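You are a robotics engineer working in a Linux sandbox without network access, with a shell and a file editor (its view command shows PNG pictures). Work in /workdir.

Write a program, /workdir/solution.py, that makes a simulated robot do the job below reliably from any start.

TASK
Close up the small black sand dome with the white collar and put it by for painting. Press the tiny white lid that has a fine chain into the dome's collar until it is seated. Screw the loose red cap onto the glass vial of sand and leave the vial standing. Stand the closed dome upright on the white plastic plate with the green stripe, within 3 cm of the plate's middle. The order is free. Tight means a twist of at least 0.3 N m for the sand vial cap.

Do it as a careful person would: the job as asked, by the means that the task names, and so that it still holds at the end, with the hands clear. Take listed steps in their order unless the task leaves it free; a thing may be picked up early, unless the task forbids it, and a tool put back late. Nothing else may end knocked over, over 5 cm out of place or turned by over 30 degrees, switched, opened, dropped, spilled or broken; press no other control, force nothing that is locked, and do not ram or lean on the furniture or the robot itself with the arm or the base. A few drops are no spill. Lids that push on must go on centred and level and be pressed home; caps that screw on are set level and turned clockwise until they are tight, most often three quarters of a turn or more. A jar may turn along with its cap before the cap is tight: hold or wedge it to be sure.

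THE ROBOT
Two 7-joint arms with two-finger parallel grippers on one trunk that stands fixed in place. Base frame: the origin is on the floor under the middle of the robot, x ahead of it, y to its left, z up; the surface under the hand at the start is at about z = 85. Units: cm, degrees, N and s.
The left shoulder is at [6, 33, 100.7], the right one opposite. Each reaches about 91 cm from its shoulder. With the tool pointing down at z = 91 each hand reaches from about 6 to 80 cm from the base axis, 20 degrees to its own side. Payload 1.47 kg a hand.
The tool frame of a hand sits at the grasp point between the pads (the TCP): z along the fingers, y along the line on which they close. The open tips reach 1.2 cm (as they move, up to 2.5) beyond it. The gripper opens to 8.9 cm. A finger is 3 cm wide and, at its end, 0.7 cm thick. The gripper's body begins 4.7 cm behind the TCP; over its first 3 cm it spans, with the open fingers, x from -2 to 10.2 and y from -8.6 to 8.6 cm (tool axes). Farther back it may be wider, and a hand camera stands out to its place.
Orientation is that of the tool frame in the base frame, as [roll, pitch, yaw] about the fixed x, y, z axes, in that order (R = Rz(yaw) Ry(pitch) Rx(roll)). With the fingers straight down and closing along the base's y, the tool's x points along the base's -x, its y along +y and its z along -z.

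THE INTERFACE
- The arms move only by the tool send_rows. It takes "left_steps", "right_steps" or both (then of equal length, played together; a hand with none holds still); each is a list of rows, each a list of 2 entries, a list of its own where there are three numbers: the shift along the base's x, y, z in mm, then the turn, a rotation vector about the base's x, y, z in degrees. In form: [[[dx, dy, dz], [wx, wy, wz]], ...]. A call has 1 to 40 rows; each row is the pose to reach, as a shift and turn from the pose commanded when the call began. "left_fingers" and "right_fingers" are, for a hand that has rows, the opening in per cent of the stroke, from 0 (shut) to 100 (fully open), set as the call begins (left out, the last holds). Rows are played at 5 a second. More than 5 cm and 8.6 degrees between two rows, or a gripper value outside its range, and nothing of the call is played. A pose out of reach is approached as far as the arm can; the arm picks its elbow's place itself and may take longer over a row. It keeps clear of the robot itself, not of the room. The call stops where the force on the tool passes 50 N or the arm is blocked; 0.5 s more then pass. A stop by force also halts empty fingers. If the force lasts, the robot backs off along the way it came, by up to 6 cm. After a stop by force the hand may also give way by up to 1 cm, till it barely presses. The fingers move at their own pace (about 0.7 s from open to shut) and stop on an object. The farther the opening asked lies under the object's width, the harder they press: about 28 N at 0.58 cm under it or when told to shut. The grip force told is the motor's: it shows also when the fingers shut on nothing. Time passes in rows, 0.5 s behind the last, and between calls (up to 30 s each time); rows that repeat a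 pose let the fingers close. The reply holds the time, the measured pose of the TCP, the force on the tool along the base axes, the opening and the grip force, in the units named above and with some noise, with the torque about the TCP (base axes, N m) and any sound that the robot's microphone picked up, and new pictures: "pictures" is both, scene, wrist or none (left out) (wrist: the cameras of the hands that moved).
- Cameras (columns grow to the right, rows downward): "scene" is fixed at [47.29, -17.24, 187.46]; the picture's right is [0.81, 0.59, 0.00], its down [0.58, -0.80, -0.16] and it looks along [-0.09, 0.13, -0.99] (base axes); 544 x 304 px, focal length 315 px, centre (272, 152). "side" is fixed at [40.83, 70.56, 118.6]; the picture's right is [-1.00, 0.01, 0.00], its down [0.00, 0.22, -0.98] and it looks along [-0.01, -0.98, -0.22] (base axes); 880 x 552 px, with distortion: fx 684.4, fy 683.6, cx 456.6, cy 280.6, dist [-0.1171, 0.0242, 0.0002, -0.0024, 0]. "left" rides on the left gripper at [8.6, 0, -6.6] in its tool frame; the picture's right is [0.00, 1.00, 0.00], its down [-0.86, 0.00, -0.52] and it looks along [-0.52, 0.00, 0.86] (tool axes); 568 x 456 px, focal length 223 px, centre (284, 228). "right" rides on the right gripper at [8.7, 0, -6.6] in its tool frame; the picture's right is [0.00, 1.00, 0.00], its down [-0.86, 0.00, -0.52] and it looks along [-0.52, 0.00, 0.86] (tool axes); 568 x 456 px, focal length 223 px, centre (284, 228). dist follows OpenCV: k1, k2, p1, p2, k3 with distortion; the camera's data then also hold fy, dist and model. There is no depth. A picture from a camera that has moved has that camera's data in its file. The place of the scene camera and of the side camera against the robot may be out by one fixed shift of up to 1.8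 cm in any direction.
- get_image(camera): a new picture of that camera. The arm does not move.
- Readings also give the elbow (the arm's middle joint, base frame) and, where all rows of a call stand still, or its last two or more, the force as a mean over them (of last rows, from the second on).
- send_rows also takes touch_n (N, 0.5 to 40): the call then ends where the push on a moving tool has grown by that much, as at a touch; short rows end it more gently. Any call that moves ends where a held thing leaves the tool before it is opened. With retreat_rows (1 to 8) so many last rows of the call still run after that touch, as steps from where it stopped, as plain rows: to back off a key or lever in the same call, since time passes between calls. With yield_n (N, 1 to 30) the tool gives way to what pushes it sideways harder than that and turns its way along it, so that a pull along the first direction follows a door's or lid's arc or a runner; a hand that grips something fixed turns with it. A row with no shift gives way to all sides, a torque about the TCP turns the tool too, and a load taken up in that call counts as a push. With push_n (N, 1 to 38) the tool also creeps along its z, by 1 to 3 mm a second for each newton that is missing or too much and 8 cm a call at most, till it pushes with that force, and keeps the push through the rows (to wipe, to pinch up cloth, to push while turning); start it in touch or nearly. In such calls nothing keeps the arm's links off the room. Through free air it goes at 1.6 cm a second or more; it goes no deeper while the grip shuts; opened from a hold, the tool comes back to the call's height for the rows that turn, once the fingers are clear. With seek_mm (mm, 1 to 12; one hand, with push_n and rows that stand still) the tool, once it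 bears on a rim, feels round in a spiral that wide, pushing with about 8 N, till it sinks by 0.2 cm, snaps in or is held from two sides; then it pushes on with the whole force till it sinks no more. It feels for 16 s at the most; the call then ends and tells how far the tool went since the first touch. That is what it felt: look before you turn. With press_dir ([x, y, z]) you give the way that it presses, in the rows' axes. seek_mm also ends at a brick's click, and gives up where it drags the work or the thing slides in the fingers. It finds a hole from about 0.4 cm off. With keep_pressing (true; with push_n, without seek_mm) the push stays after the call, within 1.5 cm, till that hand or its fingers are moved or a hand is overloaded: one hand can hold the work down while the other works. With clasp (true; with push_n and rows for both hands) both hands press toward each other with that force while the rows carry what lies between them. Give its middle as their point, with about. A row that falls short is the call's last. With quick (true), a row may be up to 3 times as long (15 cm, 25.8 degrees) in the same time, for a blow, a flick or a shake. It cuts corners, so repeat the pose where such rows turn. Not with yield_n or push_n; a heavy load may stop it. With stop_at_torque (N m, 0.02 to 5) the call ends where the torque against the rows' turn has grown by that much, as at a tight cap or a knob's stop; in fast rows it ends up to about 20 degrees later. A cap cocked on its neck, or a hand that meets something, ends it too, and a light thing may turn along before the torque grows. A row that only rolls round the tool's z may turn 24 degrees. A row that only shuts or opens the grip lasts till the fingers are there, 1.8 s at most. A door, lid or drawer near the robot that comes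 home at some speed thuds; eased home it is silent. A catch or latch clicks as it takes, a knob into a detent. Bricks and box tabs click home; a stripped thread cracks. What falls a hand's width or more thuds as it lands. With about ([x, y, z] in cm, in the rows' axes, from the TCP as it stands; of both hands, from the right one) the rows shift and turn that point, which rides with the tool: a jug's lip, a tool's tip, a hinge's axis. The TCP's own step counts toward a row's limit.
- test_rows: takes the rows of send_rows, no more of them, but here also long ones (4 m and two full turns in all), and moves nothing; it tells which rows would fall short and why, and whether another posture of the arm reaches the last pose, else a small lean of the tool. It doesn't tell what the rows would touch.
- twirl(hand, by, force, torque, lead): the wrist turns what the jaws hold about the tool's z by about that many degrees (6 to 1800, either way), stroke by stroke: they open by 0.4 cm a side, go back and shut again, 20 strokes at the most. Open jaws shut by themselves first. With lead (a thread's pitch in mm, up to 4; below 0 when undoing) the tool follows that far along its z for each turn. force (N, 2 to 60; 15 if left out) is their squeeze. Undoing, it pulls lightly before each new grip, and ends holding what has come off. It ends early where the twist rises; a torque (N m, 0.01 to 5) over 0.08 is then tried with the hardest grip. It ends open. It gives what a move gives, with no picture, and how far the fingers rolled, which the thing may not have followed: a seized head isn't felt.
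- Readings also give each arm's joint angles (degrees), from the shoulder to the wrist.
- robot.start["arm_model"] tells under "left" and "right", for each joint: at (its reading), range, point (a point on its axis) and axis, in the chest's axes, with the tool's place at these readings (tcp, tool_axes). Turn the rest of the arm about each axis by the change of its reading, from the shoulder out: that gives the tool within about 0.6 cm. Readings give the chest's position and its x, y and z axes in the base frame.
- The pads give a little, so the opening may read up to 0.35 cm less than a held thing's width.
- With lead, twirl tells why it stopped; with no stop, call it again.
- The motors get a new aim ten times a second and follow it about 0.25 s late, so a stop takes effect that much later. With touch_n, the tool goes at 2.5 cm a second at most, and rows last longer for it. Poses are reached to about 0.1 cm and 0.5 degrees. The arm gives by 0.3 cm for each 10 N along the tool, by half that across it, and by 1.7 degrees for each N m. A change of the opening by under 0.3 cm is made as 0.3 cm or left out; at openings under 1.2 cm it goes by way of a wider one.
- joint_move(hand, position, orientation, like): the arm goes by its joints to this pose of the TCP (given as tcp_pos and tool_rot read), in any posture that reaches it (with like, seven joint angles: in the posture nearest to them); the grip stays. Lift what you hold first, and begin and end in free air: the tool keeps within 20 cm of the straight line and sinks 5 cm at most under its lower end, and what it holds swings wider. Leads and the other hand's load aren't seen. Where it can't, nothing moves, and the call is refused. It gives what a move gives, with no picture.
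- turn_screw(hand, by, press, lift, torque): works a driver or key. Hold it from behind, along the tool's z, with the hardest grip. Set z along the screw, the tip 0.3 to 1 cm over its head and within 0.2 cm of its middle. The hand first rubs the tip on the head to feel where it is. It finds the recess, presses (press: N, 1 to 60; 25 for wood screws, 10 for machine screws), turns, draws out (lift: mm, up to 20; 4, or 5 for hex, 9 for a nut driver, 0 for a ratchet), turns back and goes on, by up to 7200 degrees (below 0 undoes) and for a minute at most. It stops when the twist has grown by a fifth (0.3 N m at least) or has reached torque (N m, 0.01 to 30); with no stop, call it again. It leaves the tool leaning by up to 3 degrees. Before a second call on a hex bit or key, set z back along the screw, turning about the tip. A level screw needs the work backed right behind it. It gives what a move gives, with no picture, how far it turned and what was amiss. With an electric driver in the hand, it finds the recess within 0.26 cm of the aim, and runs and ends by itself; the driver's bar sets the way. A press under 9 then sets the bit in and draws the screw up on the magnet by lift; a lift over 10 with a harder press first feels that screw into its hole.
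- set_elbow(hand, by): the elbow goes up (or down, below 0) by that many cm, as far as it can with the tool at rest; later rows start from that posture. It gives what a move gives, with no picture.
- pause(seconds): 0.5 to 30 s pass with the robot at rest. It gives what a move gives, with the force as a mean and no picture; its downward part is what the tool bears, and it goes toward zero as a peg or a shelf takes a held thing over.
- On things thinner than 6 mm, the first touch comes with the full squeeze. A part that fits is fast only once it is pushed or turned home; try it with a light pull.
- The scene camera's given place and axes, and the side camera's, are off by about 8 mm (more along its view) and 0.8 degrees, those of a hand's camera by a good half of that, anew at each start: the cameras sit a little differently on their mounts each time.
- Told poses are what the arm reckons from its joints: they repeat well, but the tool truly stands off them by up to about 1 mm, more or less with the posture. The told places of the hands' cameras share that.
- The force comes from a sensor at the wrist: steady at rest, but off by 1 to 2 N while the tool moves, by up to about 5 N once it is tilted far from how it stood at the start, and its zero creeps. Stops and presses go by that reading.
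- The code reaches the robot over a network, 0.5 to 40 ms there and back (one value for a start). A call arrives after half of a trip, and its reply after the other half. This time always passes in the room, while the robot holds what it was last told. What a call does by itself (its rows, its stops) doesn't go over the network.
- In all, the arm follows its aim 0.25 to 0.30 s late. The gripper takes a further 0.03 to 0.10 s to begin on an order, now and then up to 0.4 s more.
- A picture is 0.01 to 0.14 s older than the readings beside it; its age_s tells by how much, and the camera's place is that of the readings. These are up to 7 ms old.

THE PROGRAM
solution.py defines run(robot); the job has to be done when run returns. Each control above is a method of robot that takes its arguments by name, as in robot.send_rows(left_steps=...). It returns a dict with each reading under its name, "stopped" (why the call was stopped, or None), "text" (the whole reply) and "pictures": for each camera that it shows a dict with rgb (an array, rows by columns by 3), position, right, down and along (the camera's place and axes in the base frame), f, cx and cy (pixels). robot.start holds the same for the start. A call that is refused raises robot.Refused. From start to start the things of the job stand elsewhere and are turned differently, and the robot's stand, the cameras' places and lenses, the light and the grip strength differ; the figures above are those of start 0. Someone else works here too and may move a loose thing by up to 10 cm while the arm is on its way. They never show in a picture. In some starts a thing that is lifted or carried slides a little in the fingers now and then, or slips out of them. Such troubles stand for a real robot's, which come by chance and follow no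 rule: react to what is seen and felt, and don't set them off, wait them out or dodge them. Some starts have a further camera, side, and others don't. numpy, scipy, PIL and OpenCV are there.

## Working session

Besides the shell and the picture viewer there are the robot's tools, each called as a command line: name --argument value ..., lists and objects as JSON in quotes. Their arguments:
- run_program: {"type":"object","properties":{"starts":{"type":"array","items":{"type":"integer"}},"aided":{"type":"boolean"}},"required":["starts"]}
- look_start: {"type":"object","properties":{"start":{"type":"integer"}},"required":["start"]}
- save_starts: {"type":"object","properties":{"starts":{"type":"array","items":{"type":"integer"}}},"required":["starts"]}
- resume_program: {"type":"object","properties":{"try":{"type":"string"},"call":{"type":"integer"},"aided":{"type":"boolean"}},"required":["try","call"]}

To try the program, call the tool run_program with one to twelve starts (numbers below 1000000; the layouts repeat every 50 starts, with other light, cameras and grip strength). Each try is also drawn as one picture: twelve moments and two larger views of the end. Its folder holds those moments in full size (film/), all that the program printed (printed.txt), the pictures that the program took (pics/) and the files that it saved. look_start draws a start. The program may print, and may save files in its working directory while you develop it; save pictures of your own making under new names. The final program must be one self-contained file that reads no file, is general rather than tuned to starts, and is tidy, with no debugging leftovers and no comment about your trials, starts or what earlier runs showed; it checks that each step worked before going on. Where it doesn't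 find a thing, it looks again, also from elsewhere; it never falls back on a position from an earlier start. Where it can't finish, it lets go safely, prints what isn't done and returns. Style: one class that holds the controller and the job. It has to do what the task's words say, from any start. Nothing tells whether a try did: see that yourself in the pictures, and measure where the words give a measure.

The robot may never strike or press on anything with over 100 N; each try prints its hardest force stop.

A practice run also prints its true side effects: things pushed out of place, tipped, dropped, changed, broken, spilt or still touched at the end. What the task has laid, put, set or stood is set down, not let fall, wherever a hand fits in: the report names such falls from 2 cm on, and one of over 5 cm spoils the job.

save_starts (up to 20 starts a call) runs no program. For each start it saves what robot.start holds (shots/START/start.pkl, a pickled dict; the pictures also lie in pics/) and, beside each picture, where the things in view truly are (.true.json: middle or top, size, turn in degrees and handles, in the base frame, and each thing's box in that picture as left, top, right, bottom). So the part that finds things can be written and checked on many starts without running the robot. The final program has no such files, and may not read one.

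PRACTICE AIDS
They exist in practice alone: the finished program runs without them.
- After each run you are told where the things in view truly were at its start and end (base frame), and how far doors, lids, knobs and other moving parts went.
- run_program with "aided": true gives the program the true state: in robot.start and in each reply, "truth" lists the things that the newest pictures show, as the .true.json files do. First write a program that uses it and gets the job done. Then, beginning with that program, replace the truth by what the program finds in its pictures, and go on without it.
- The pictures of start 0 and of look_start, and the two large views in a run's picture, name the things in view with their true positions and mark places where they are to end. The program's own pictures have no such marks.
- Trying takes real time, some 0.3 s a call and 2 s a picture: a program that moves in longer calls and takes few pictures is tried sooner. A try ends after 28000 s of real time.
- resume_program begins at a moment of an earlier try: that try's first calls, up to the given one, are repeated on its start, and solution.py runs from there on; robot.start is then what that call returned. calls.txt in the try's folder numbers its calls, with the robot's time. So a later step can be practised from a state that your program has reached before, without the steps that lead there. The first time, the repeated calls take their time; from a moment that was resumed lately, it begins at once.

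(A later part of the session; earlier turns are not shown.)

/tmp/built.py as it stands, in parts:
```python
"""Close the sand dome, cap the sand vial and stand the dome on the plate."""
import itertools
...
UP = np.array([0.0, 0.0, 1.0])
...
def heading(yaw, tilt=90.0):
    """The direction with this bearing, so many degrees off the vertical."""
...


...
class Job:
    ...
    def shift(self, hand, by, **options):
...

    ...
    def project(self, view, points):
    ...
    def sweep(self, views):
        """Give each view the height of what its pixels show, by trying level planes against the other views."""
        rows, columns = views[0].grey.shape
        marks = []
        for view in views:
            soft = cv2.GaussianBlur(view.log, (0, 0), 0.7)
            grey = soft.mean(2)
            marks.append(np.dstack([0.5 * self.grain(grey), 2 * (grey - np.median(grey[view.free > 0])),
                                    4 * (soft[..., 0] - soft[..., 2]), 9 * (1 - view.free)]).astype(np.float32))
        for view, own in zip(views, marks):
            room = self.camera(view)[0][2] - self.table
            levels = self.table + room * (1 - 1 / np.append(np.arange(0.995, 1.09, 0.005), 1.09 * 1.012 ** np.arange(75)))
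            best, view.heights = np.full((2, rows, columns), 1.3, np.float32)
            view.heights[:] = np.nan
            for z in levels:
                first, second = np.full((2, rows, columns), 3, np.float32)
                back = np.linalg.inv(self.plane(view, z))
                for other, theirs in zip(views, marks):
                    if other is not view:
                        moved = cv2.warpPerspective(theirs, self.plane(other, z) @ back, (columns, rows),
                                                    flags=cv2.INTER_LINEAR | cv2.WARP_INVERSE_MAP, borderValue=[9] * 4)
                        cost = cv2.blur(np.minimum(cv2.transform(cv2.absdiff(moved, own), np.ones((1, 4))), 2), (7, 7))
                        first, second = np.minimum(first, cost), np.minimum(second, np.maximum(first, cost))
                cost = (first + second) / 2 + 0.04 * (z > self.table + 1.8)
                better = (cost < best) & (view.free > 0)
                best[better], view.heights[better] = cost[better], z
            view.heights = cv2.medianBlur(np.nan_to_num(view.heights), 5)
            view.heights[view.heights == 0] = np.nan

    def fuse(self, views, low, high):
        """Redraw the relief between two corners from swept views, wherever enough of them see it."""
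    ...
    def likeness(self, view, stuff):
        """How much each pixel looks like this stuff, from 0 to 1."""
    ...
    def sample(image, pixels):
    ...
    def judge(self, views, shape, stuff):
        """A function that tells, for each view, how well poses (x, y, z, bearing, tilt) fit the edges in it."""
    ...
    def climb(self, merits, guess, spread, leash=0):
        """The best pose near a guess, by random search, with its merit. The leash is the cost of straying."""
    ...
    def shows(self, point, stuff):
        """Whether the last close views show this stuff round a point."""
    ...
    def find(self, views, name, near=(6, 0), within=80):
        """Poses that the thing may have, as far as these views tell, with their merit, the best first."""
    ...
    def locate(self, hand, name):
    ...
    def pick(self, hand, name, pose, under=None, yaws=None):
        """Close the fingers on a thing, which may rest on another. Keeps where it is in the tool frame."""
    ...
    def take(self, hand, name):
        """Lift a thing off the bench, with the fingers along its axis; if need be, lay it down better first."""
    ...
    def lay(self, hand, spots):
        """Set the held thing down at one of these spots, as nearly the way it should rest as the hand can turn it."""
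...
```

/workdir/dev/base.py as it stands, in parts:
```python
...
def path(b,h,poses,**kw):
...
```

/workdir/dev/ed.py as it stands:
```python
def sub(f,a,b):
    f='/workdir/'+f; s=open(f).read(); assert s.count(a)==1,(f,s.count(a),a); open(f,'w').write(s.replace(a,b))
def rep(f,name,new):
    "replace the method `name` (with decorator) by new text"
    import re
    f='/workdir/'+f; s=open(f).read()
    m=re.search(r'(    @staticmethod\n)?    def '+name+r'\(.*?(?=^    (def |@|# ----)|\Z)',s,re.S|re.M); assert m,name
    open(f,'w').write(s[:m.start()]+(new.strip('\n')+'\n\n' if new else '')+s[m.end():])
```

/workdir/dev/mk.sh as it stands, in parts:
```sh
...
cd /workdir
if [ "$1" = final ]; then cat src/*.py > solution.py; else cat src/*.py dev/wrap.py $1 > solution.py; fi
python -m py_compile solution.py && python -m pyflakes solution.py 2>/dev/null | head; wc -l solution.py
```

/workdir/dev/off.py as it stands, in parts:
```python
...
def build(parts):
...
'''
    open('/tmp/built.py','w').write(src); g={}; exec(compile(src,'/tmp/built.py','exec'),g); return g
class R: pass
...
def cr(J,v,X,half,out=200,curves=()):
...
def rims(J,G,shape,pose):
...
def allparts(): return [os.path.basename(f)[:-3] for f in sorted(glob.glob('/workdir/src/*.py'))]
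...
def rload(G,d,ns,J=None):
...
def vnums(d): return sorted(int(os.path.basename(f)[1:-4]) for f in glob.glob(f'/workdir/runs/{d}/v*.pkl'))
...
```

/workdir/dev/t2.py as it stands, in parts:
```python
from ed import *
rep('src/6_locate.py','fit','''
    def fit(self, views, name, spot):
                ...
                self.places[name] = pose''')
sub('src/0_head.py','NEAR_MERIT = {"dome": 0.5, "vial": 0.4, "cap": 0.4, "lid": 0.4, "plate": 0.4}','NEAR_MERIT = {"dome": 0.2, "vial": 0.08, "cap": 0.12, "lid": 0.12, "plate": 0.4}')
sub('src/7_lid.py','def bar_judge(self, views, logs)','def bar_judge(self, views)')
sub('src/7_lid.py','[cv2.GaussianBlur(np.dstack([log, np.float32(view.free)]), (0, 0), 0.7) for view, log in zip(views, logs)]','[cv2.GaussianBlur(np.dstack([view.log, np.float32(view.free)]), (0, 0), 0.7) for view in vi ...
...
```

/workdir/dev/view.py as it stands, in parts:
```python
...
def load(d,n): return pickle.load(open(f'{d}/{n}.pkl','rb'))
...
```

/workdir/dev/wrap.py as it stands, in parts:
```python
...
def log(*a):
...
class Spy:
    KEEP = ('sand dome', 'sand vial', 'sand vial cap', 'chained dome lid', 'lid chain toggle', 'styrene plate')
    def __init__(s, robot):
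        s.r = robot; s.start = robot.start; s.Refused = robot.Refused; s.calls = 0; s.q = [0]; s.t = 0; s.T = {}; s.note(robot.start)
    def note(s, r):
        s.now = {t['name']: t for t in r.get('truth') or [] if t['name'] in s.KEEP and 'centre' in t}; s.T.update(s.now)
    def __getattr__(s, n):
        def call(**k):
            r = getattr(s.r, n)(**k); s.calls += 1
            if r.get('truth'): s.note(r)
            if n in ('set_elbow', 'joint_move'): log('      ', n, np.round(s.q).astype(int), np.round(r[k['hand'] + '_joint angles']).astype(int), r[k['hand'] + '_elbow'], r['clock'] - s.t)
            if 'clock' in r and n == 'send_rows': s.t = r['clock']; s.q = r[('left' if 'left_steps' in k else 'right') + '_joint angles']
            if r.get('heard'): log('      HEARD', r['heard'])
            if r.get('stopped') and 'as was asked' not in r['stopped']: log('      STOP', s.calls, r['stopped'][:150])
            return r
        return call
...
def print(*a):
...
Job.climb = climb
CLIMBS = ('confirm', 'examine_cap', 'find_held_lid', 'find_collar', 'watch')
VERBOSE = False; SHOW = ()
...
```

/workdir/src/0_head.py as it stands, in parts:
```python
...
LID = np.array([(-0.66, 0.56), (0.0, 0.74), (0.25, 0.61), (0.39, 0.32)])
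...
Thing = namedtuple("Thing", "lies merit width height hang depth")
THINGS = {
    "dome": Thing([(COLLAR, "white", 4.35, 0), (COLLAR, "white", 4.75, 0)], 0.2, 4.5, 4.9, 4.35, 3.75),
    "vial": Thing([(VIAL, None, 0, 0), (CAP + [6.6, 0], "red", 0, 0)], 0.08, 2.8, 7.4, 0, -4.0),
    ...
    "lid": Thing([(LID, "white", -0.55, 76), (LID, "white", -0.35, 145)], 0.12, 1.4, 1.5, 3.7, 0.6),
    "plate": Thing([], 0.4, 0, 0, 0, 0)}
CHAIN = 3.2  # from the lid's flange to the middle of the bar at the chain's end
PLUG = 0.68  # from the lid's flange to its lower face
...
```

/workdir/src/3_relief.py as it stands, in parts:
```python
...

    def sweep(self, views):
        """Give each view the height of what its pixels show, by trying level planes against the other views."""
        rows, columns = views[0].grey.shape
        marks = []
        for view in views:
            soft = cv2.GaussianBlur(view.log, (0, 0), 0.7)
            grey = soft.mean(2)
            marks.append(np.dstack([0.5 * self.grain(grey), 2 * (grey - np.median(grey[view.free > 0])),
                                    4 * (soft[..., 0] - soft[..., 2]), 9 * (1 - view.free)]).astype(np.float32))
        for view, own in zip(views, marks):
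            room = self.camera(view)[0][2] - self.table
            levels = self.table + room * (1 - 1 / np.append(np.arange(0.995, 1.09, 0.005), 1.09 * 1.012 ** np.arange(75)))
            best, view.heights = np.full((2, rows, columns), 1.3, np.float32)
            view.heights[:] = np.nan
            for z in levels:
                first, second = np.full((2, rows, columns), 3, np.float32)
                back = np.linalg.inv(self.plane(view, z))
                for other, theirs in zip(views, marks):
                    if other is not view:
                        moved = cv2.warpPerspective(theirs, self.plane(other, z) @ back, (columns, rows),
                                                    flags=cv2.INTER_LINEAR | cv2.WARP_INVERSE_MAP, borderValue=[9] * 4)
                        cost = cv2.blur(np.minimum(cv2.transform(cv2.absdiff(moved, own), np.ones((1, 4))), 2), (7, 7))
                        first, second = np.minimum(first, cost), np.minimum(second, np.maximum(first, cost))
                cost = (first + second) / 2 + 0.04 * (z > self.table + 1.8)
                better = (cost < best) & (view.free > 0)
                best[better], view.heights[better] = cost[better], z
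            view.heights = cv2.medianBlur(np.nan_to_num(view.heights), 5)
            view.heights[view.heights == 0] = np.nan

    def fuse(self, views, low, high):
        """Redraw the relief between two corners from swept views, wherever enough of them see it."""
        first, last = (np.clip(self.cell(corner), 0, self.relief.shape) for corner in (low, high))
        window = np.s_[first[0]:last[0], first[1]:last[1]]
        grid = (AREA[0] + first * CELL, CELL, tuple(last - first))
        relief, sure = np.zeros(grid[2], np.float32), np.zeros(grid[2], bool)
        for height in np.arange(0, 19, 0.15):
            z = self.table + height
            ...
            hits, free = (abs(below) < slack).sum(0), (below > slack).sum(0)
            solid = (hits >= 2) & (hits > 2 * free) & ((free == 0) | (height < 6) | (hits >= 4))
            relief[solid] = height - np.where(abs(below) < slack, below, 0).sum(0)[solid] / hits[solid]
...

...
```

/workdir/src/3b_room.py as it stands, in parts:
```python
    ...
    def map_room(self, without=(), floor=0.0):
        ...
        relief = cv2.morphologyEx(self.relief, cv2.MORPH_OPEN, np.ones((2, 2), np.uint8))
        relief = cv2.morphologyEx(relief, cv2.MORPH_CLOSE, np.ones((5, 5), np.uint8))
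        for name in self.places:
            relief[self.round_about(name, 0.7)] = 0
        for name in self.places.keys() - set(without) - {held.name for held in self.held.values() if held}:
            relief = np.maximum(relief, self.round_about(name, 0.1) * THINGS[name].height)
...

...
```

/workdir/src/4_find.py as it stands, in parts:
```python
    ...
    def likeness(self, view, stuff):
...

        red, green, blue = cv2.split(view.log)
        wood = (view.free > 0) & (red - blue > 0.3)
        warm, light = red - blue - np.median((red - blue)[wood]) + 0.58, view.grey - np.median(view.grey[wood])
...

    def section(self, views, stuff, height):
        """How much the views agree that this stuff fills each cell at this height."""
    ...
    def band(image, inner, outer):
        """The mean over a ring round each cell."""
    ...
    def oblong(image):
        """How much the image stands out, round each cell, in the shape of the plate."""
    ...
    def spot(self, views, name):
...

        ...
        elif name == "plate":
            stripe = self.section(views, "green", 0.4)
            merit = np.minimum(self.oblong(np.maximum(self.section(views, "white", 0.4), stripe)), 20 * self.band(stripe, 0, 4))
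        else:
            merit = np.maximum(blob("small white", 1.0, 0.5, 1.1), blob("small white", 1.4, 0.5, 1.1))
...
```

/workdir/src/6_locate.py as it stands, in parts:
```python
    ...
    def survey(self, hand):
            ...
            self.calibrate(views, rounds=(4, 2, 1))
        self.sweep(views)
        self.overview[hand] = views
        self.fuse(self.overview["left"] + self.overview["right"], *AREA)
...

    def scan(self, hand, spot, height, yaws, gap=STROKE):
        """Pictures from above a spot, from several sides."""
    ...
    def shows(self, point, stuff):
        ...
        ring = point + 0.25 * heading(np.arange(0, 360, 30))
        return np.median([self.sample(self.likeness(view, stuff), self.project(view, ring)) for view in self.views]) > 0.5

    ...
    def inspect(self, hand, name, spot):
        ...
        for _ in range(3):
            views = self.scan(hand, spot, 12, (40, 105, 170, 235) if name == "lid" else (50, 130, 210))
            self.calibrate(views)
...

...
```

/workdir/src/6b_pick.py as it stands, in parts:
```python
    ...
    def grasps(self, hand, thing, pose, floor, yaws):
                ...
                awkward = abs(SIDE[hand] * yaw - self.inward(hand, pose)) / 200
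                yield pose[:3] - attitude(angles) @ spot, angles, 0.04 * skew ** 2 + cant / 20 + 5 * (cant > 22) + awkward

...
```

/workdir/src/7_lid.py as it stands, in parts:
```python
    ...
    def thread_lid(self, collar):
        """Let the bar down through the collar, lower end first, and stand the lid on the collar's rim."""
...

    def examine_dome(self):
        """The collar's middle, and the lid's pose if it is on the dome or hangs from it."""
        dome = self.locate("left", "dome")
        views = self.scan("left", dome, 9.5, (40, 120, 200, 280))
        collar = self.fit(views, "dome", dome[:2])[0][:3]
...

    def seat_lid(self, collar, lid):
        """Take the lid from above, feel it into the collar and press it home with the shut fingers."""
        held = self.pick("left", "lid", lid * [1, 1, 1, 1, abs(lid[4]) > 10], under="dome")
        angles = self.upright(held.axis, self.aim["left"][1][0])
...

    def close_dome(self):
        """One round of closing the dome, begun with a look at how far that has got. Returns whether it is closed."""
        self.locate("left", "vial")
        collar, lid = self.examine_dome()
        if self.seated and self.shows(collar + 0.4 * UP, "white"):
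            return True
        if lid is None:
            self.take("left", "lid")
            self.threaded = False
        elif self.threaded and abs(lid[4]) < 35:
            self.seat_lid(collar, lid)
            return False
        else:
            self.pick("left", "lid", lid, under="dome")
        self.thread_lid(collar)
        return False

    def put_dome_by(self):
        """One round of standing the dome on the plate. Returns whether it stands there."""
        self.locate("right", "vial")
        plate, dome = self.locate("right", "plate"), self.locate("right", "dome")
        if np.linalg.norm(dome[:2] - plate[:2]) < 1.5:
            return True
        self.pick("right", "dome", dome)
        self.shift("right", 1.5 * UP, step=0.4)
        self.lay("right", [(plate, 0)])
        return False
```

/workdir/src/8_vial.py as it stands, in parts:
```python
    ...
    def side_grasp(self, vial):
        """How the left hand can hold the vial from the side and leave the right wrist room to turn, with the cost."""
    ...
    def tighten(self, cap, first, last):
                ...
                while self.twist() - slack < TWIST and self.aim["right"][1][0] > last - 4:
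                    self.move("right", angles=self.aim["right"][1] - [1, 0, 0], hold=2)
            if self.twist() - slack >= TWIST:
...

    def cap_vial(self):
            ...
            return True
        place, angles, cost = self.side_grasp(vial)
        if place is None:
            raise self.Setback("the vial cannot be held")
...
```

View /tmp/a.png

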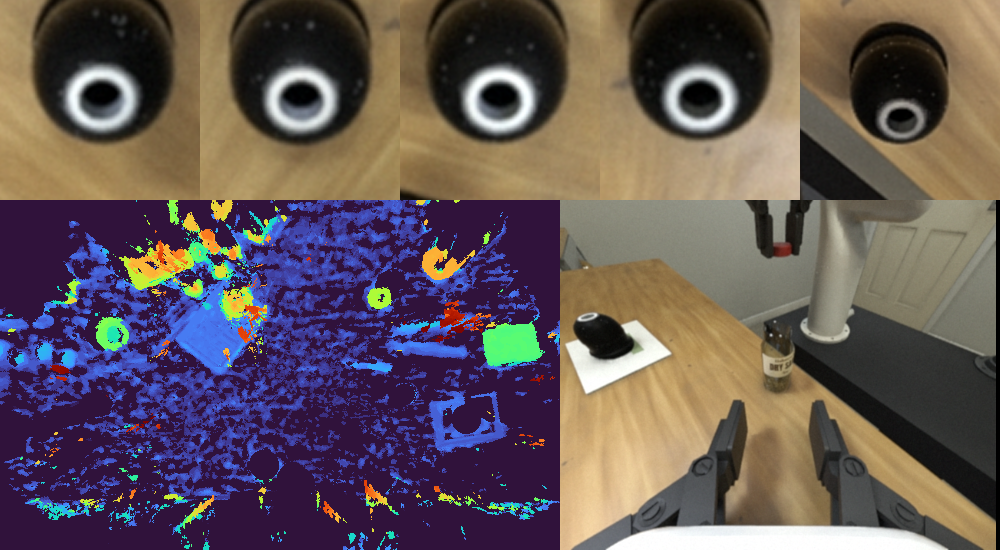

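```bash
cd /workdir/dev; ls -d ../runs/03[3-8]*; cat > t.py <<'EOF'
from off import *
import sys
G=build(allparts())
src=open('/tmp/built.py').read()
src2=src.replace("np.append(np.arange(0.995, 1.09, 0.005), 1.09 * 1.012 ** np.arange(75))","np.concatenate([np.arange(0.26, 0.97, 0.02), np.arange(0.995, 1.09, 0.005), 1.09 * 1.012 ** np.arange(75)])").replace("0.04 * (z > self.table + 1.8)","0.04 * (z > self.table + 1.8) + 0.02 * (z < self.table - 0.5)")
assert src2!=src
G2={}; exec(src2,G2)
for d in sys.argv[1:]:
    out={}
    for k,g in enumerate((G,G2)):
        J,V=rload(g,d,vnums(d)[:10]); J.sweep(V[:5]); J.sweep(V[5:]); out[k]=[v.heights.astype(np.float16) for v in V]
    pickle.dump(out,open(f'/tmp/sw_{d}.pkl','wb'))
EOF
(python t.py 038_start0 036_start7 & python t.py 036_start12 036_start18; wait); cat > t.py <<'EOF'
from off import *
G=build(allparts()); rows=[]
for d in '038_start0 036_start7 036_start12 036_start18'.split():
    out=pickle.load(open(f'/tmp/sw_{d}.pkl','rb')); row=[]
    for k in (0,1):
        J,V=rload(G,d,vnums(d)[:10]); J.relief[:]=0
        for v,h in zip(V,out[k]): v.heights=h.astype(np.float32)
        J.fuse(V,*G['AREA'])
        r=cv2.morphologyEx(J.relief,cv2.MORPH_OPEN,np.ones((2,2),np.uint8))
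        row.append(cv2.applyColorMap((np.sqrt(np.clip(r/16,0,1))*255).astype(np.uint8),cv2.COLORMAP_TURBO)[::-1,::-1][60:])
    rows.append(np.hstack(row))
cv2.imwrite('/tmp/a.png',np.vstack(rows))
EOF
python t.py
```

```text
../runs/033_start0
../runs/033_start14
../runs/033_start5
../runs/034_start14
../runs/034_start22
../runs/034_start3
../runs/034_start5
../runs/035_start14
../runs/035_start26
../runs/035_start7
../runs/036_start12
../runs/036_start18
../runs/036_start7
../runs/037_start0
../runs/037_start11
../runs/038_start0
```

View /tmp/a.png

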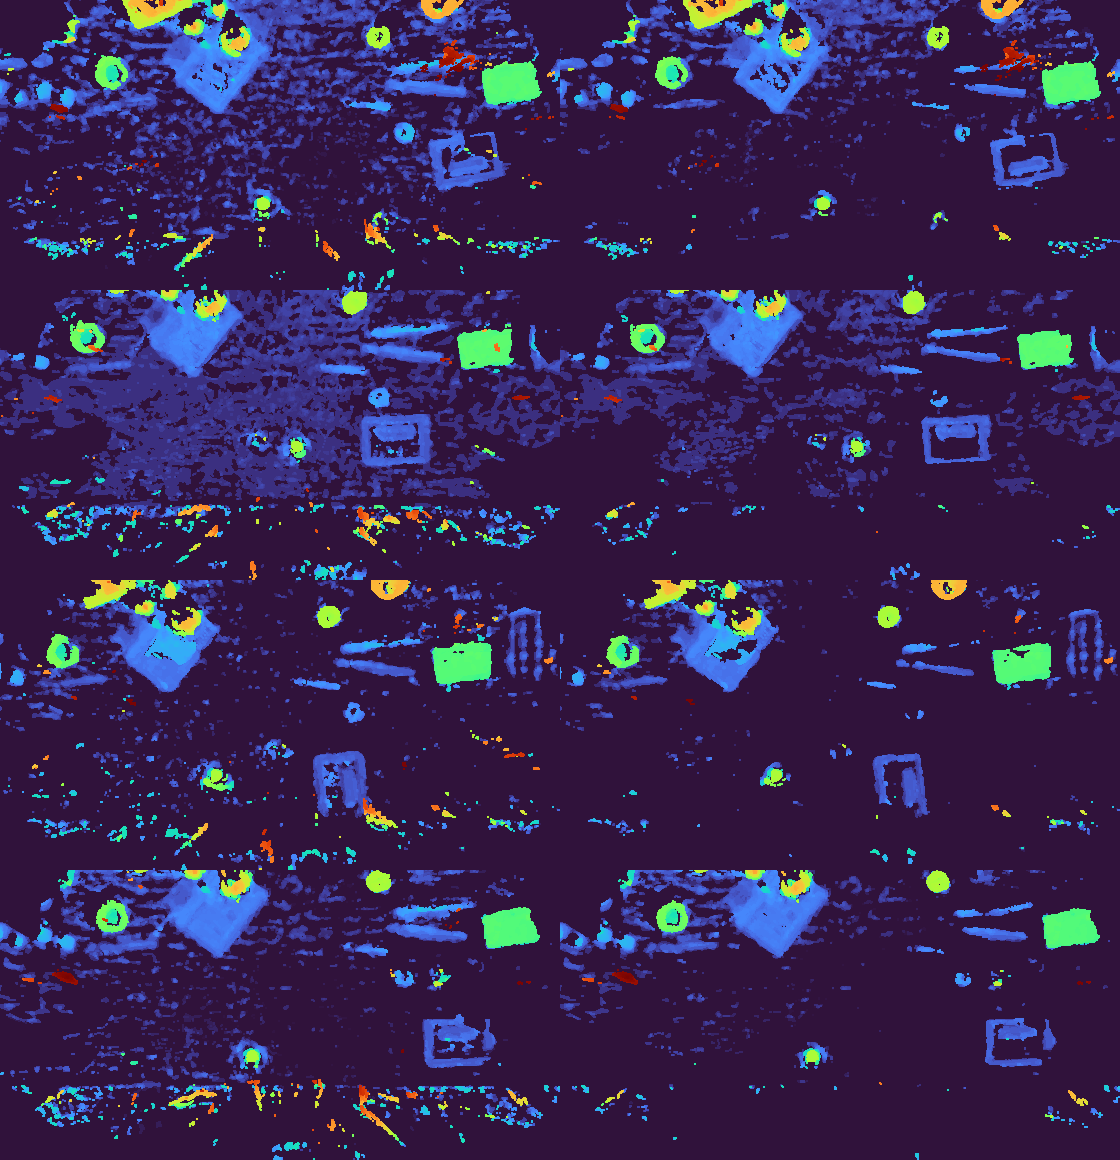

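```bash
cd /workdir; cat > /tmp/e.py <<'EOF'
import sys; sys.path.insert(0,'/workdir/dev')
from ed import *
f='src/3_relief.py'
sub(f,'def sweep(self, views):','def sweep(self, views, deep):')
sub(f,'''            levels = self.table + room * (1 - 1 / np.append(np.arange(0.995, 1.09, 0.005), 1.09 * 1.012 ** np.arange(75)))
''','''            levels = self.table + room * (1 - 1 / nearness)
''')
sub(f,'''        marks = []
''','''        marks, nearness = [], np.append(np.arange(0.995, 1.09, 0.005), 1.09 * 1.012 ** np.arange(75))
        if deep:
            nearness = np.append(np.arange(0.26, 0.97, 0.02), nearness)
''')
sub(f,'0.04 * (z > self.table + 1.8)','0.04 * (z > self.table + 1.8) + 0.02 * (z < self.table - 0.5)')
sub(f,'solid = (hits >= 2) &','solid = (hits >= 2 + (height > 12)) &')
sub('src/3b_room.py','''        relief = cv2.morphologyEx(relief, cv2.MORPH_CLOSE, np.ones((5, 5), np.uint8))
''','''        relief = cv2.morphologyEx(relief, cv2.MORPH_CLOSE, np.ones((5, 5), np.uint8))
        patches, _ = ndimage.label(relief > 1.5)
        relief[(patches > 0) & (np.bincount(patches.ravel())[patches] < 45)] = 0
''')
f='src/6_locate.py'
sub(f,'''        self.sweep(views)
        self.overview''','''        self.sweep(views, deep=True)
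        self.overview''')
sub(f,'self.sweep(views)','self.sweep(views, deep=False)')
sub(f,'''views = self.scan(hand, spot, 12, (40, 105, 170, 235) if name == "lid" else (50, 130, 210))''','''views = self.scan(hand, spot, *SCANS.get(name, (12, (50, 130, 210))))''')
sub(f,'''for view in self.views]) > 0.5''','''for view in self.views]) > 0.5''')
sub('src/0_head.py','''CHAIN = 3.2''','''# The height and the yaws of the tool for a close look, where more than a plain one is needed.
SCANS = {"dome": (9.5, (40, 120, 200, 280)), "lid": (12, (40, 105, 170, 235))}
CHAIN = 3.2''')
sub('src/0_head.py','0.2, 4.5, 4.9, 4.35, 3.75)','0.2, 4.3, 4.9, 4.35, 3.3)')
sub('src/4_find.py','''            stripe = self.section(views, "green", 0.4)
            merit = np.minimum(self.oblong(np.maximum(self.section(views, "white", 0.4), stripe)), 20 * self.band(stripe, 0, 4))
''','''            stripe = self.band(self.section(views, "green", 0.4), 0, 5)
            merit = self.oblong(1 - self.section(views, "wood", 0.4)) * np.minimum(0.6 + 30 * stripe, 1)
''') if 0 else None
sub('src/6b_pick.py','5 * (cant > 22)','60 * (cant > 22)')
EOF
python /tmp/e.py; cd dev; grep -n "STAND\|stand\|>scan\|look l" ../runs/034_start3/log.txt | tail -12 | cut -c1-200; for s in 3 5 22; do grep "look l" ../runs/034_start$s/log.txt | tail -4 | awk '{printf "%s ",$3}'; echo; done
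```

```text
95:  look l v80 [ 52.8  10.2  93.8 280.   13.4 -11.6] [lid [52.6, 8.8, 91.9] tilt=6] [toggle [52.5, 8.6, 89.6] axis=[-0.07, 0.81, 0.57]]
101:  look l v85 [ 52.8  10.2  92.9 280.   13.4 -11.6] [lid [52.6, 8.8, 91.1] tilt=6] [toggle [52.6, 8.4, 89.6] axis=[0.52, -0.25, 0.82]]
107:  look l v90 [ 52.8  10.2  95.9 280.   13.4 -11.6] [lid [52.6, 8.8, 94.0] tilt=6] [toggle [52.5, 8.6, 91.1] axis=[-0.87, -0.47, 0.12]]
117:  look l v96 [ 52.8  10.2  93.8 280.   13.4 -11.6] [lid [52.7, 8.8, 92.0] tilt=6] [toggle [53.0, 8.8, 89.5] axis=[0.46, 0.21, -0.86]]
123:  look l v101 [ 52.8  10.2  92.9 280.   13.4 -11.6] [lid [52.7, 8.8, 91.1] tilt=6] [toggle [52.6, 8.5, 88.3] axis=[0.93, -0.26, -0.27]]
130:STAND [ 0.02 -0.02  0.25]
134:  look l v107 [ 52.9  10.3  91.7 280.   13.3 -11.7] [lid [52.7, 8.9, 89.9] tilt=6] [toggle [52.7, 8.7, 86.9] axis=[0.75, -0.49, -0.44]]
139:  look l v113 [ 53.5  11.4  95.5 280.   13.3 -11.7] [lid [52.8, 8.9, 89.8] tilt=0] [toggle [52.7, 8.8, 86.9] axis=[0.78, -0.44, -0.45]]
484:look l v117 [ 53.1   5.6  94.5 280.    0.    0. ] [lid [52.8, 8.9, 89.8] tilt=0] [toggle [52.7, 8.8, 86.9] axis=[0.78, -0.44, -0.45]]
485:look l v119 [ 49.7   7.6  94.5 200.    0.    0. ] [lid [52.8, 8.9, 89.8] tilt=0] [toggle [52.7, 8.8, 86.9] axis=[0.78, -0.44, -0.45]]
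486:look l v121 [ 51.1  11.2  94.5 120.    0.    0. ] [lid [52.8, 8.9, 89.8] tilt=0] [toggle [52.7, 8.8, 86.9] axis=[0.78, -0.44, -0.45]]
487:look l v123 [54.9 10.5 94.5 40.   0.   0. ] [lid [52.8, 8.9, 89.8] tilt=0] [toggle [52.7, 8.8, 86.9] axis=[0.78, -0.44, -0.45]]
v117 v119 v121 v123 
v129 v131 v133 v135 
v99 v101 v103 v105 
```

```bash
cd /workdir/dev; cat > t.py <<'EOF'
from off import *
G=build(allparts()); UP=G['UP']; heading=G['heading']; import itertools
def ex(d,ns,spot):
    J,V=rload(G,d,ns); J.views=V
    f=J.find(V,'dome',np.array(spot),13); collar=f[0][1][:3]
    ring=collar+.25*heading(np.arange(0,360,30))
    w=[np.median(J.sample(J.likeness(v,'white'),J.project(v,ring))) for v in V]
    merits=J.judge(V,G['LID'],'white')
    def best(rests):
        F=[J.climb(merits,np.append(collar+o*heading(b)+h*UP,[b,t]),np.array([.15,.15,.1,30,6])*(1+o),[.02,.02,.2,0,0]) for (o,h,t),b in itertools.product(rests,range(0,360,60))]
        return F
    a=max(best([(0.35,.68,0),(.2,.55,25)]),key=lambda x:x[1])
    b=max([x for x in best([(1.3,.3,70),(2.2,-.8,120)]) if np.linalg.norm(x[0][:2]-collar[:2])>1.1] or [(np.zeros(5),0)],key=lambda x:x[1])
    T=V[-1].T
    print(d,round(f[0][0],2),collar,T['sand dome']['centre'],np.round(w,2),'on',a[0],round(a[1],2),T.get('chained dome lid',{}).get('centre'),'hang',b[0],round(b[1],2))
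ex('038_start0',[40,42,44,46],[37,5])
ex('034_start3',[117,119,121,123],[52,8])
for d,ns in (('034_start5',[129,131,133,135]),('034_start22',[99,101,103,105])):
    ex(d,ns,rload(G,d,ns[:1])[1][0].T['sand dome']['centre'][:2])
d='038_start0'
for ns in ([394,396,398],[475,477,479],vnums(d)[:10]):
    J,V=rload(G,d,ns); g=J.section(V,'green',.4)
    for name,im in (('w+g',np.maximum(J.section(V,'white',.4),g)),('notwood',None)):
        if im is None:
            L=J.likeness; J.likeness=lambda v,s: np.maximum.reduce([L(v,x) for x in ('white','green','black')]); im=J.section(V,'x',.4); J.likeness=L
        m=J.oblong(im); st=J.band(g,0,5)
        from scipy import ndimage
        pk=np.argwhere((m==ndimage.maximum_filter(m,25))&(m>.3))
        print(len(ns),name,[(G['AREA'][0]+p*.2,round(float(m[tuple(p)]),2),round(float(st[tuple(p)]),3)) for p in pk])
EOF
python t.py | sed 's/array//g'
```

```text
038_start0 0.47 [36.88  5.01 89.37] [36.9, 5.0, 87.2] [0. 0. 0. 0.] on [ 36.74   4.92  89.72 218.33  28.07] 0.4 [68.6, 16.3, 86.0] hang [0. 0. 0. 0. 0.] 0
034_start3 0.37 [52.59  8.6  89.36] [52.6, 8.5, 87.2] [1.   1.   0.82 0.51] on [52.78  8.98 90.06 68.75  1.54] 0.73 [52.8, 8.9, 89.8] hang [0. 0. 0. 0. 0.] 0
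034_start5 0.26 [57.13 -5.86 89.32] [57.1, -5.8, 87.2] [1.   1.   1.   0.91] on [57.49 -5.54 90.09 30.9  25.41] 0.52 [57.5, -5.5, 89.8] hang [0. 0. 0. 0. 0.] 0
034_start22 0.4 [ 44.97 -11.56  89.44] [44.9, -11.7, 87.2] [1.   1.   0.92 0.42] on [ 45.26 -11.16  90.12  74.12   1.86] 0.76 [45.2, -11.3, 89.8] hang [0. 0. 0. 0. 0.] 0
3 w+g [(([ 20. , -34.4]), 0.35, 0.0), (([ 20. , -34.2]), 0.35, 0.0), (([ 20., -34.]), 0.35, 0.0), (([ 20. , -33.8]), 0.35, 0.0), (([ 20. , -33.6]), 0.35, 0.0), (([ 20. , -33.4]), 0.35, 0.0), (([ 20. , -33.2]), 0.35, 0.0), (([ 20., -33.]), 0.35, 0.0), (([ 20. , -32.8]), 0.35, 0.0), (([ 20. , -32.6]), 0.35, 0.0), (([ 20. , -32.4]), 0.35, 0.0), (([ 20. , -32.2]), 0.35, 0.0), (([ 20., -32.]), 0.35, 0.0), (([ 20. , -31.8]), 0.35, 0.0), (([ 20. , -31.6]), 0.35, 0.0), (([ 20. , -31.4]), 0.35, 0.0), (([ 20. , -31.2]), 0.35, 0.0), (([ 26.4, -48.8]), 0.31, -0.0), (([ 46. , -35.4]), 0.88, 0.073)]
3 notwood [(([ 20.2, -31. ]), 0.31, 0.0), (([ 24.6, -31. ]), 0.33, -0.0), (([ 46. , -35.4]), 0.88, 0.073)]
3 w+g [(([ 20. , -34.4]), 0.35, 0.0), (([ 20. , -34.2]), 0.35, -0.0), (([ 20., -34.]), 0.35, -0.0), (([ 20. , -33.8]), 0.35, -0.0), (([ 20. , -33.6]), 0.35, -0.0), (([ 20. , -33.4]), 0.35, -0.0), (([ 20. , -33.2]), 0.35, -0.0), (([ 20., -33.]), 0.35, -0.0), (([ 20. , -32.8]), 0.35, -0.0), (([ 20. , -32.6]), 0.35, -0.0), (([ 20. , -32.4]), 0.35, -0.0), (([ 20. , -32.2]), 0.35, -0.0), (([ 20., -32.]), 0.35, -0.0), (([ 20. , -31.8]), 0.35, -0.0), (([ 20. , -31.6]), 0.35, 0.0), (([ 20. , -31.4]), 0.35, 0.0), (([ 26.4, -48.8]), 0.31, 0.0), (([ 46. , -35.4]), 0.68, 0.016)]
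3 notwood [(([ 20.2, -31.2]), 0.32, -0.0), (([ 24.6, -31.2]), 0.32, 0.0), (([ 46. , -35.4]), 0.83, 0.016)]
10 w+g [(([ 27.2, -45.2]), 0.32, 0.0), (([ 46. , -35.2]), 0.88, 0.057), (([61.8, 15.2]), 0.61, -0.0), (([88.6,  7.2]), 0.34, 0.0)]
10 notwood [(([ 46. , -35.2]), 0.88, 0.057), (([61.8, 15.2]), 0.61, -0.0), (([67.6, 10.8]), 0.45, -0.0)]
```

```bash
cd /workdir/dev; cat > t.py <<'EOF'
from off import *
G=build(allparts()); UP=G['UP']; heading=G['heading']; import itertools
d='034_start5'; J,V=rload(G,d,[129,131,133,135]); T=V[0].T; print(T['chained dome lid'])
collar=J.find(V,'dome',np.array([57,-5.8]),13)[0][1][:3]
ims=[]
for stuff in ('white',None):
  merits=J.judge(V,G['LID'],stuff)
  for o,h,t,sp in ((.35,.68,0,0),(.35,.68,0,6),(.2,.55,25,6)):
    F=[J.climb(merits,np.append(collar+o*heading(b)+h*UP,[b,t]),np.array([.15,.15,.1,30,sp]),[.02,.02,.2,0,0]) for b in range(0,360,60)]
    a=max(F,key=lambda x:x[1]); print(stuff,t,sp,a,merits(a[0][None])[:,0])
    if stuff and t+sp!=6: ims.append(np.hstack([cr(J,v,collar+.5*UP,1.6,220,rims(J,G,G['LID'],a[0])) for v in V]))
cv2.imwrite('/tmp/a.png',np.vstack(ims)[...,::-1])
EOF
python t.py | sed 's/array//g' | cut -c1-220
```

```text
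{'name': 'chained dome lid', 'centre': [57.5, -5.5, 89.8], 'size': [1.4, 1.4, 1.7], 'yaw': -116.0, 'tilt': 0, 'foot_top_z': [89.0, 90.6]}
white 0 0 (([57.45, -5.57, 90.01,  6.56,  0.  ]), np.float64(0.5158352510274417)) [0.53 0.4  0.49 0.64]
white 0 6 (([57.45, -5.55, 90.04, 59.16, 11.57]), np.float64(0.5215784472598989)) [0.54 0.45 0.49 0.61]
white 25 6 (([57.45, -5.54, 90.03, 62.82, 11.78]), np.float64(0.5148621095400576)) [0.54 0.45 0.49 0.61]
None 0 0 (([57.45, -5.56, 90.01, 81.06,  0.  ]), np.float64(0.5273427781321932)) [0.56 0.4  0.5  0.64]
None 0 6 (([57.44, -5.53, 90.05, 79.3 , 14.25]), np.float64(0.5391325881877919)) [0.59 0.45 0.5  0.62]
None 25 6 (([57.49, -5.49, 90.06, 52.23, 30.07]), np.float64(0.5377811840251541)) [0.57 0.51 0.5  0.61]
```

View /tmp/a.png

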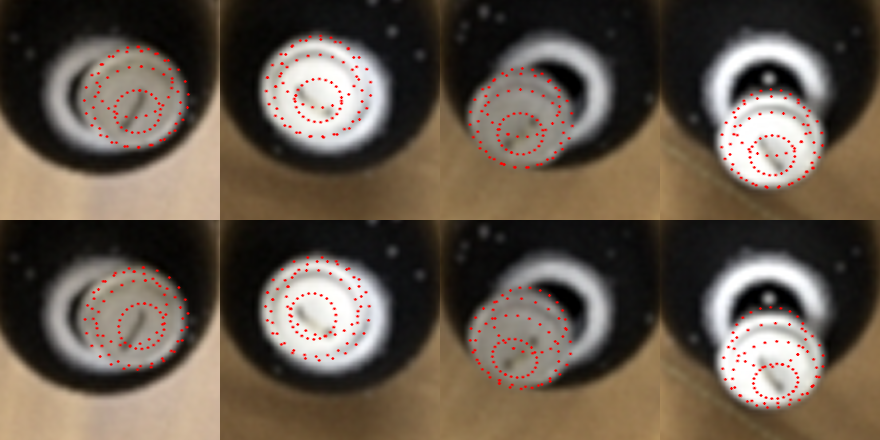

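```bash
cd /workdir; cat > /tmp/e.py <<'EOF'
import sys; sys.path.insert(0,'/workdir/dev')
from ed import *
sub('src/4_find.py','''            stripe = self.section(views, "green", 0.4)
            merit = np.minimum(self.oblong(np.maximum(self.section(views, "white", 0.4), stripe)), 20 * self.band(stripe, 0, 4))
''','''            stripe = self.band(self.section(views, "green", 0.4), 0, 5)
            merit = self.oblong(self.section(views, "plate or dome", 0.4)) * np.minimum(0.4 + 40 * stripe, 1)
''')
sub('src/4_find.py','''        red, green, blue = cv2.split(view.log)
''','''        if stuff == "plate or dome":
            return np.max([self.likeness(view, part) for part in ("white", "green", "black")], axis=0)
        red, green, blue = cv2.split(view.log)
''')
sub('src/0_head.py','Thing([], 0.4,','Thing([], 0.3,')
sub('src/0_head.py','0.2, 4.3, 4.9','0.12, 4.3, 4.9')
f='src/7_lid.py'
rep(f,'examine_dome','''
    def lid_on_dome(self, collar):
        """The lid's pose, if the last close views show it on the collar or hanging from it."""
        if self.shows(collar, "white"):
            rests = [(0.35, PLUG, 0, 0), (0.2, 0.5, 24, 0.05)]
        elif "lid" in self.places and np.linalg.norm(self.places["lid"][:2] - collar[:2]) < 6:
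            rests = [(1.5, 0.2, 70, 0), (2.3, -0.9, 120, 0)]
        else:
            return None
        merits, found = self.judge(self.views, LID, "white"), [(None, 0.25)]
        for (out, height, tilt, doubt), bearing in itertools.product(rests, range(0, 360, 60)):
            lid, merit = self.climb(merits, np.append(collar + out * heading(bearing) + height * UP, [bearing, tilt]),
                                    np.array([0.15, 0.15, 0.1, 30, 8 * (out > 1)]) * (1 + out), [0.02, 0.02, 0.2, 0, 0])
            if (np.linalg.norm(lid[:2] - collar[:2]) > 1.1) == (out > 1):
                found.append((lid, merit - doubt))
        return max(found, key=lambda fitted: fitted[1])[0]
''')
sub(f,'''lid * [1, 1, 1, 1, abs(lid[4]) > 10], under''','''lid, under''')
rep(f,'close_dome','''
    def close_dome(self):
        """One round of closing the dome, begun with a look at how far that has got. Returns whether it is closed."""
        collar = self.locate("left", "dome")[:3]
        if self.seated and self.shows(collar, "white"):
            return True
        lid = self.lid_on_dome(collar)
        if lid is None:
            self.locate("left", "vial")
            self.take("left", "lid")
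            self.threaded = False
        elif self.threaded and lid[4] < 35:
            self.seat_lid(collar, lid)
            return False
        else:
            self.pick("left", "lid", lid, under="dome")
        self.thread_lid(collar)
        return False
''')
rep(f,'put_dome_by','''
    def put_dome_by(self):
        """One round of standing the dome on the plate. Returns whether it stands there."""
        plate, dome = self.locate("right", "plate"), self.locate("right", "dome")
        if np.linalg.norm(dome[:2] - plate[:2]) < 1.5:
            return True
        self.locate("right", "vial")
        self.pick("right", "dome", dome)
        self.shift("right", 1.5 * UP, step=0.4)
        self.lay("right", [(plate, 0)])
        return False
''')
f='src/8_vial.py'
sub(f,'''        self.locate("left", "dome")
        vial =''','''        vial =''')
sub(f,'''        place, angles, cost = self.side_grasp(vial)
''','''        if np.linalg.norm(self.places.get("dome", vial)[:2] - vial[:2]) < 25:
            self.locate("left", "dome")
        place, angles, cost = self.side_grasp(vial)
''')
sub(f,'[1, 0, 0], hold=2)','[1.4, 0, 0], hold=2)')
sub('dev/wrap.py',"CLIMBS = ('confirm',","CLIMBS = ('confirm', 'xx',")
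EOF
python /tmp/e.py; cat > dev/lg.sh <<'EOF'
#!/bin/bash
# compact log view: lg.sh rundir [from-pattern]
awk -v p="${2:-.}" '$0~p{f=1} f' /workdir/runs/$1/log.txt | grep -v "look \|<find(\|>inspect\|<inspect\|>locate\|set_elbow\|joint_move\|>survey\|^left_\|>let_go\|has_chain\|>confirm\|>side_grasp\|<side_grasp\|>find_\|>watch\|<watch\|<pick\|<take\|>lid_on\|>examine_cap\|the torque grew" | sed 's/  */ /g; s/\[ /[/g; s/ 0\. 0\. \]/]/g; s/ ([0-9.]*s)$//' | cut -c1-${3:-130}
EOF
chmod +x dev/lg.sh; dev/mk.sh
```

```text
1255 solution.py
```

run_program --starts '[3,11,17]' --aided true

```text
start 3: the program ran to its end; ended at 721 s after 317 calls; force stops 0; side effects: none; picture: runs/039_start3/film.png
truly, at the start (base frame, cm): sand dome middle [52.6, 8.5, 87.2], turned 170.0 degrees; sand vial middle [38.4, 4.2, 88.3], turned 139.0 degrees; styrene plate middle [40.7, -6.3, 85.2], turned 110.0 degrees; brass wire offcut middle [61.0, 6.5, 85.2], turned -88.0 degrees; sand vial cap middle [56.0, -13.0, 85.5], turned -90.0 degrees; pin vice middle [61.7, -5.3, 85.4], turned 84.0 degrees; ruled memo pad middle [69.7, 23.5, 85.2], turned -128.0 degrees; fine paint brush middle [65.0, -17.3, 85.3], turned 82.0 degrees; steam dome middle [74.4, 20.6, 89.4], turned -124.0 degrees
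truly, at the end (base frame, cm): sand dome middle [40.7, -6.2, 87.5], turned 165.0 degrees; sand vial middle [38.3, 4.2, 88.3], turned 139.0 degrees; styrene plate middle [40.7, -6.3, 85.2], turned 110.0 degrees; needle file middle [61.7, 43.5, 85.1], turned -86.0 degrees; chained dome lid middle [40.7, -6.2, 89.5], turned -110.0 degrees; sand vial cap middle [38.3, 4.2, 91.4], turned 154.0 degrees; sanding block middle [66.0, -35.0, 86.5], turned -82.0 degrees; lid chain toggle middle [40.6, -6.3, 86.5], turned to -0.1 degrees (shut 0.0, open 110.0)
truly, parts that move: lid chain toggle turns from 0 (shut) to 110 (open) degrees: -9.2 at the start, -33.8 to 9.4 on the way, -0.1 at the end; locomotive bell turns from 0 (shut) to 50 (open) degrees: 0 at the start, 0 to 0 on the way, 0 at the end; smokebox door turns from 0 (shut) to 100 (open) degrees: 0 at the start, 0 to 0 on the way, 0 at the end; parts box lid turns from 0 (shut) to 105 (open) degrees: -0 at the start, -0 to -0 on the way, -0 at the end; first lid chain link turns from 0 (shut) to 110 (open) degrees: -44.7 at the start, -52.4 to -44.7 on the way, -44.8 at the end
All done.

start 11: the program ran to its end; ended at 2364 s after 982 calls; force stops 0; side effects: none; picture: runs/039_start11/film.png
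truly, at the start (base frame, cm): sand dome middle [39.6, -3.4, 87.2], turned 10.0 degrees; sand vial middle [47.6, -8.1, 88.3], turned -149.0 degrees; styrene plate middle [36.7, -29.1, 85.2], turned 84.0 degrees; brass wire offcut middle [56.0, -3.5, 85.2], turned -88.0 degrees; sand vial cap middle [51.0, -23.0, 85.5], turned -90.0 degrees; pin vice middle [56.7, -15.3, 85.4], turned 84.0 degrees; ruled memo pad middle [64.7, 13.5, 85.2], turned -128.0 degrees; steam dome middle [69.4, 10.6, 89.4], turned -124.0 degrees; red marking pen middle [63.7, 22.6, 85.3], turned 136.0 degrees; lid chain toggle middle [66.9, 15.4, 85.6], turned to -9.2 degrees (shut 0.0, open 110.0); needle file middle [56.7, 33.5, 85.1], turned -86.0 degrees; chained dome lid middle [68.6, 16.3, 86.0], turned 19.0 degrees; glue cap middle [72.2, 18.7, 92.0], turned -78.0 degrees; fine paint brush middle [59.9, -27.3, 85.3], turned 82.0 degrees; small parts bag middle [67.4, 21.4, 85.2]; glue bottle middle [72.2, 18.7, 89.1], turned -78.0 degrees
truly, at the end (base frame, cm): sand dome middle [36.6, -29.0, 87.5], turned 11.0 degrees; sand vial middle [47.0, -9.2, 88.3], turned 68.0 degrees; styrene plate middle [36.7, -29.1, 85.2], turned 84.0 degrees; chained dome lid middle [36.7, -29.0, 89.5], turned -115.0 degrees; lid chain toggle middle [36.6, -29.2, 86.6], turned to -42.8 degrees (shut 0.0, open 110.0); needle file middle [56.7, 33.5, 85.1], turned -86.0 degrees; sanding block middle [61.0, -45.0, 86.5], turned -82.0 degrees; sand vial cap middle [47.0, -9.2, 91.4], turned 148.0 degrees; fine paint brush middle [59.9, -27.3, 85.3], turned 82.0 degrees; silicone lid mould middle [63.0, 35.0, 86.6], turned -90.0 degrees; soft dusting brush middle [64.5, -29.0, 85.5], turned 96.0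 degrees; pin vice middle [56.7, -15.3, 85.4], turned 84.0 degrees; mixing cup middle [61.0, 62.5, 87.4], turned -90.0 degrees
truly, parts that move: lid chain toggle turns from 0 (shut) to 110 (open) degrees: -9.2 at the start, -45.8 to 28.2 on the way, -42.8 at the end; parts box lid turns from 0 (shut) to 105 (open) degrees: -0 at the start, -0 to -0 on the way, -0 at the end; smokebox door turns from 0 (shut) to 100 (open) degrees: 0 at the start, 0 to 0 on the way, 0 at the end; locomotive bell turns from 0 (shut) to 50 (open) degrees: 0 at the start, 0 to 0 on the way, 0 at the end; leading wheels turns from 0 (shut) to 360 (open) degrees: -0 at the start, -0 to -0 on the way, -0 at the end; first lid chain link turns from 0 (shut) to 110 (open) degrees: -40.4 at the start, -40.7 to -39.8 on the way, -39.8 at the end
Not done: the vial's cap is not tight; the dome is not closed.

start 17: the program ran to its end; ended at 643 s after 292 calls; force stops 0; side effects: none; picture: runs/039_start17/film.png
truly, at the start (base frame, cm): sand dome middle [44.7, 7.1, 87.2], turned -101.0 degrees; sand vial middle [58.1, 7.2, 88.3], turned 52.0 degrees; styrene plate middle [43.6, -17.9, 85.2], turned 31.0 degrees; sand vial cap middle [56.0, -23.0, 85.5], turned -90.0 degrees; pin vice middle [61.7, -15.3, 85.4], turned 84.0 degrees; needle file middle [61.7, 33.5, 85.1], turned -86.0 degrees; fine paint brush middle [65.0, -27.3, 85.3], turned 82.0 degrees; ruled memo pad middle [69.7, 13.5, 85.2], turned -128.0 degrees; red marking pen middle [68.7, 22.6, 85.3], turned 136.0 degrees; lid chain toggle middle [71.9, 15.5, 85.6], turned to -9.2 degrees (shut 0.0, open 110.0); steam dome middle [74.4, 10.6, 89.4], turned -124.0 degrees; chained dome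 lid middle [73.6, 16.3, 86.0], turned 19.0 degrees; engine black jar lid middle [75.0, -18.0, 88.8], turned -90.0 degrees; small parts bag middle [72.4, 21.4, 85.2]; soft dusting brush middle [69.5, -29.0, 85.5], turned 96.0 degrees; silicone lid mould middle [68.0, 35.0, 86.6], turned -90.0 degrees
truly, at the end (base frame, cm): sand dome middle [43.6, -17.9, 87.5], turned -98.0 degrees; sand vial middle [58.1, 7.1, 88.3], turned 51.0 degrees; styrene plate middle [43.6, -17.9, 85.2], turned 31.0 degrees; chained dome lid middle [43.6, -18.0, 89.5], turned -109.0 degrees; lid chain toggle middle [43.5, -18.1, 86.5], turned to -0.5 degrees (shut 0.0, open 110.0); needle file middle [61.7, 33.5, 85.1], turned -86.0 degrees; sanding block middle [66.0, -45.0, 86.5], turned -82.0 degrees; fine paint brush middle [65.0, -27.3, 85.3], turned 82.0 degrees
truly, parts that move: lid chain toggle turns from 0 (shut) to 110 (open) degrees: -9.2 at the start, -44.6 to 17.9 on the way, -0.5 at the end; smokebox door turns from 0 (shut) to 100 (open) degrees: 0 at the start, 0 to 0 on the way, 0 at the end; locomotive bell turns from 0 (shut) to 50 (open) degrees: 0 at the start, 0 to 0 on the way, 0 at the end; leading wheels turns from 0 (shut) to 360 (open) degrees: -0 at the start, -0 to -0 on the way, -0 at the end; parts box lid turns from 0 (shut) to 105 (open) degrees: -0 at the start, -0 to -0 on the way, -0 at the end; first lid chain link turns from 0 (shut) to 110 (open) degrees: -47.1 at the start, -61.8 to -43.2 on the way, -46.2 at the end; second lid chain link turns from 0 (shut) to 110 (open) degrees: -0.1 at the start, -0.1 to 0.9 on the way, 0.1 at the end
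All done.
```

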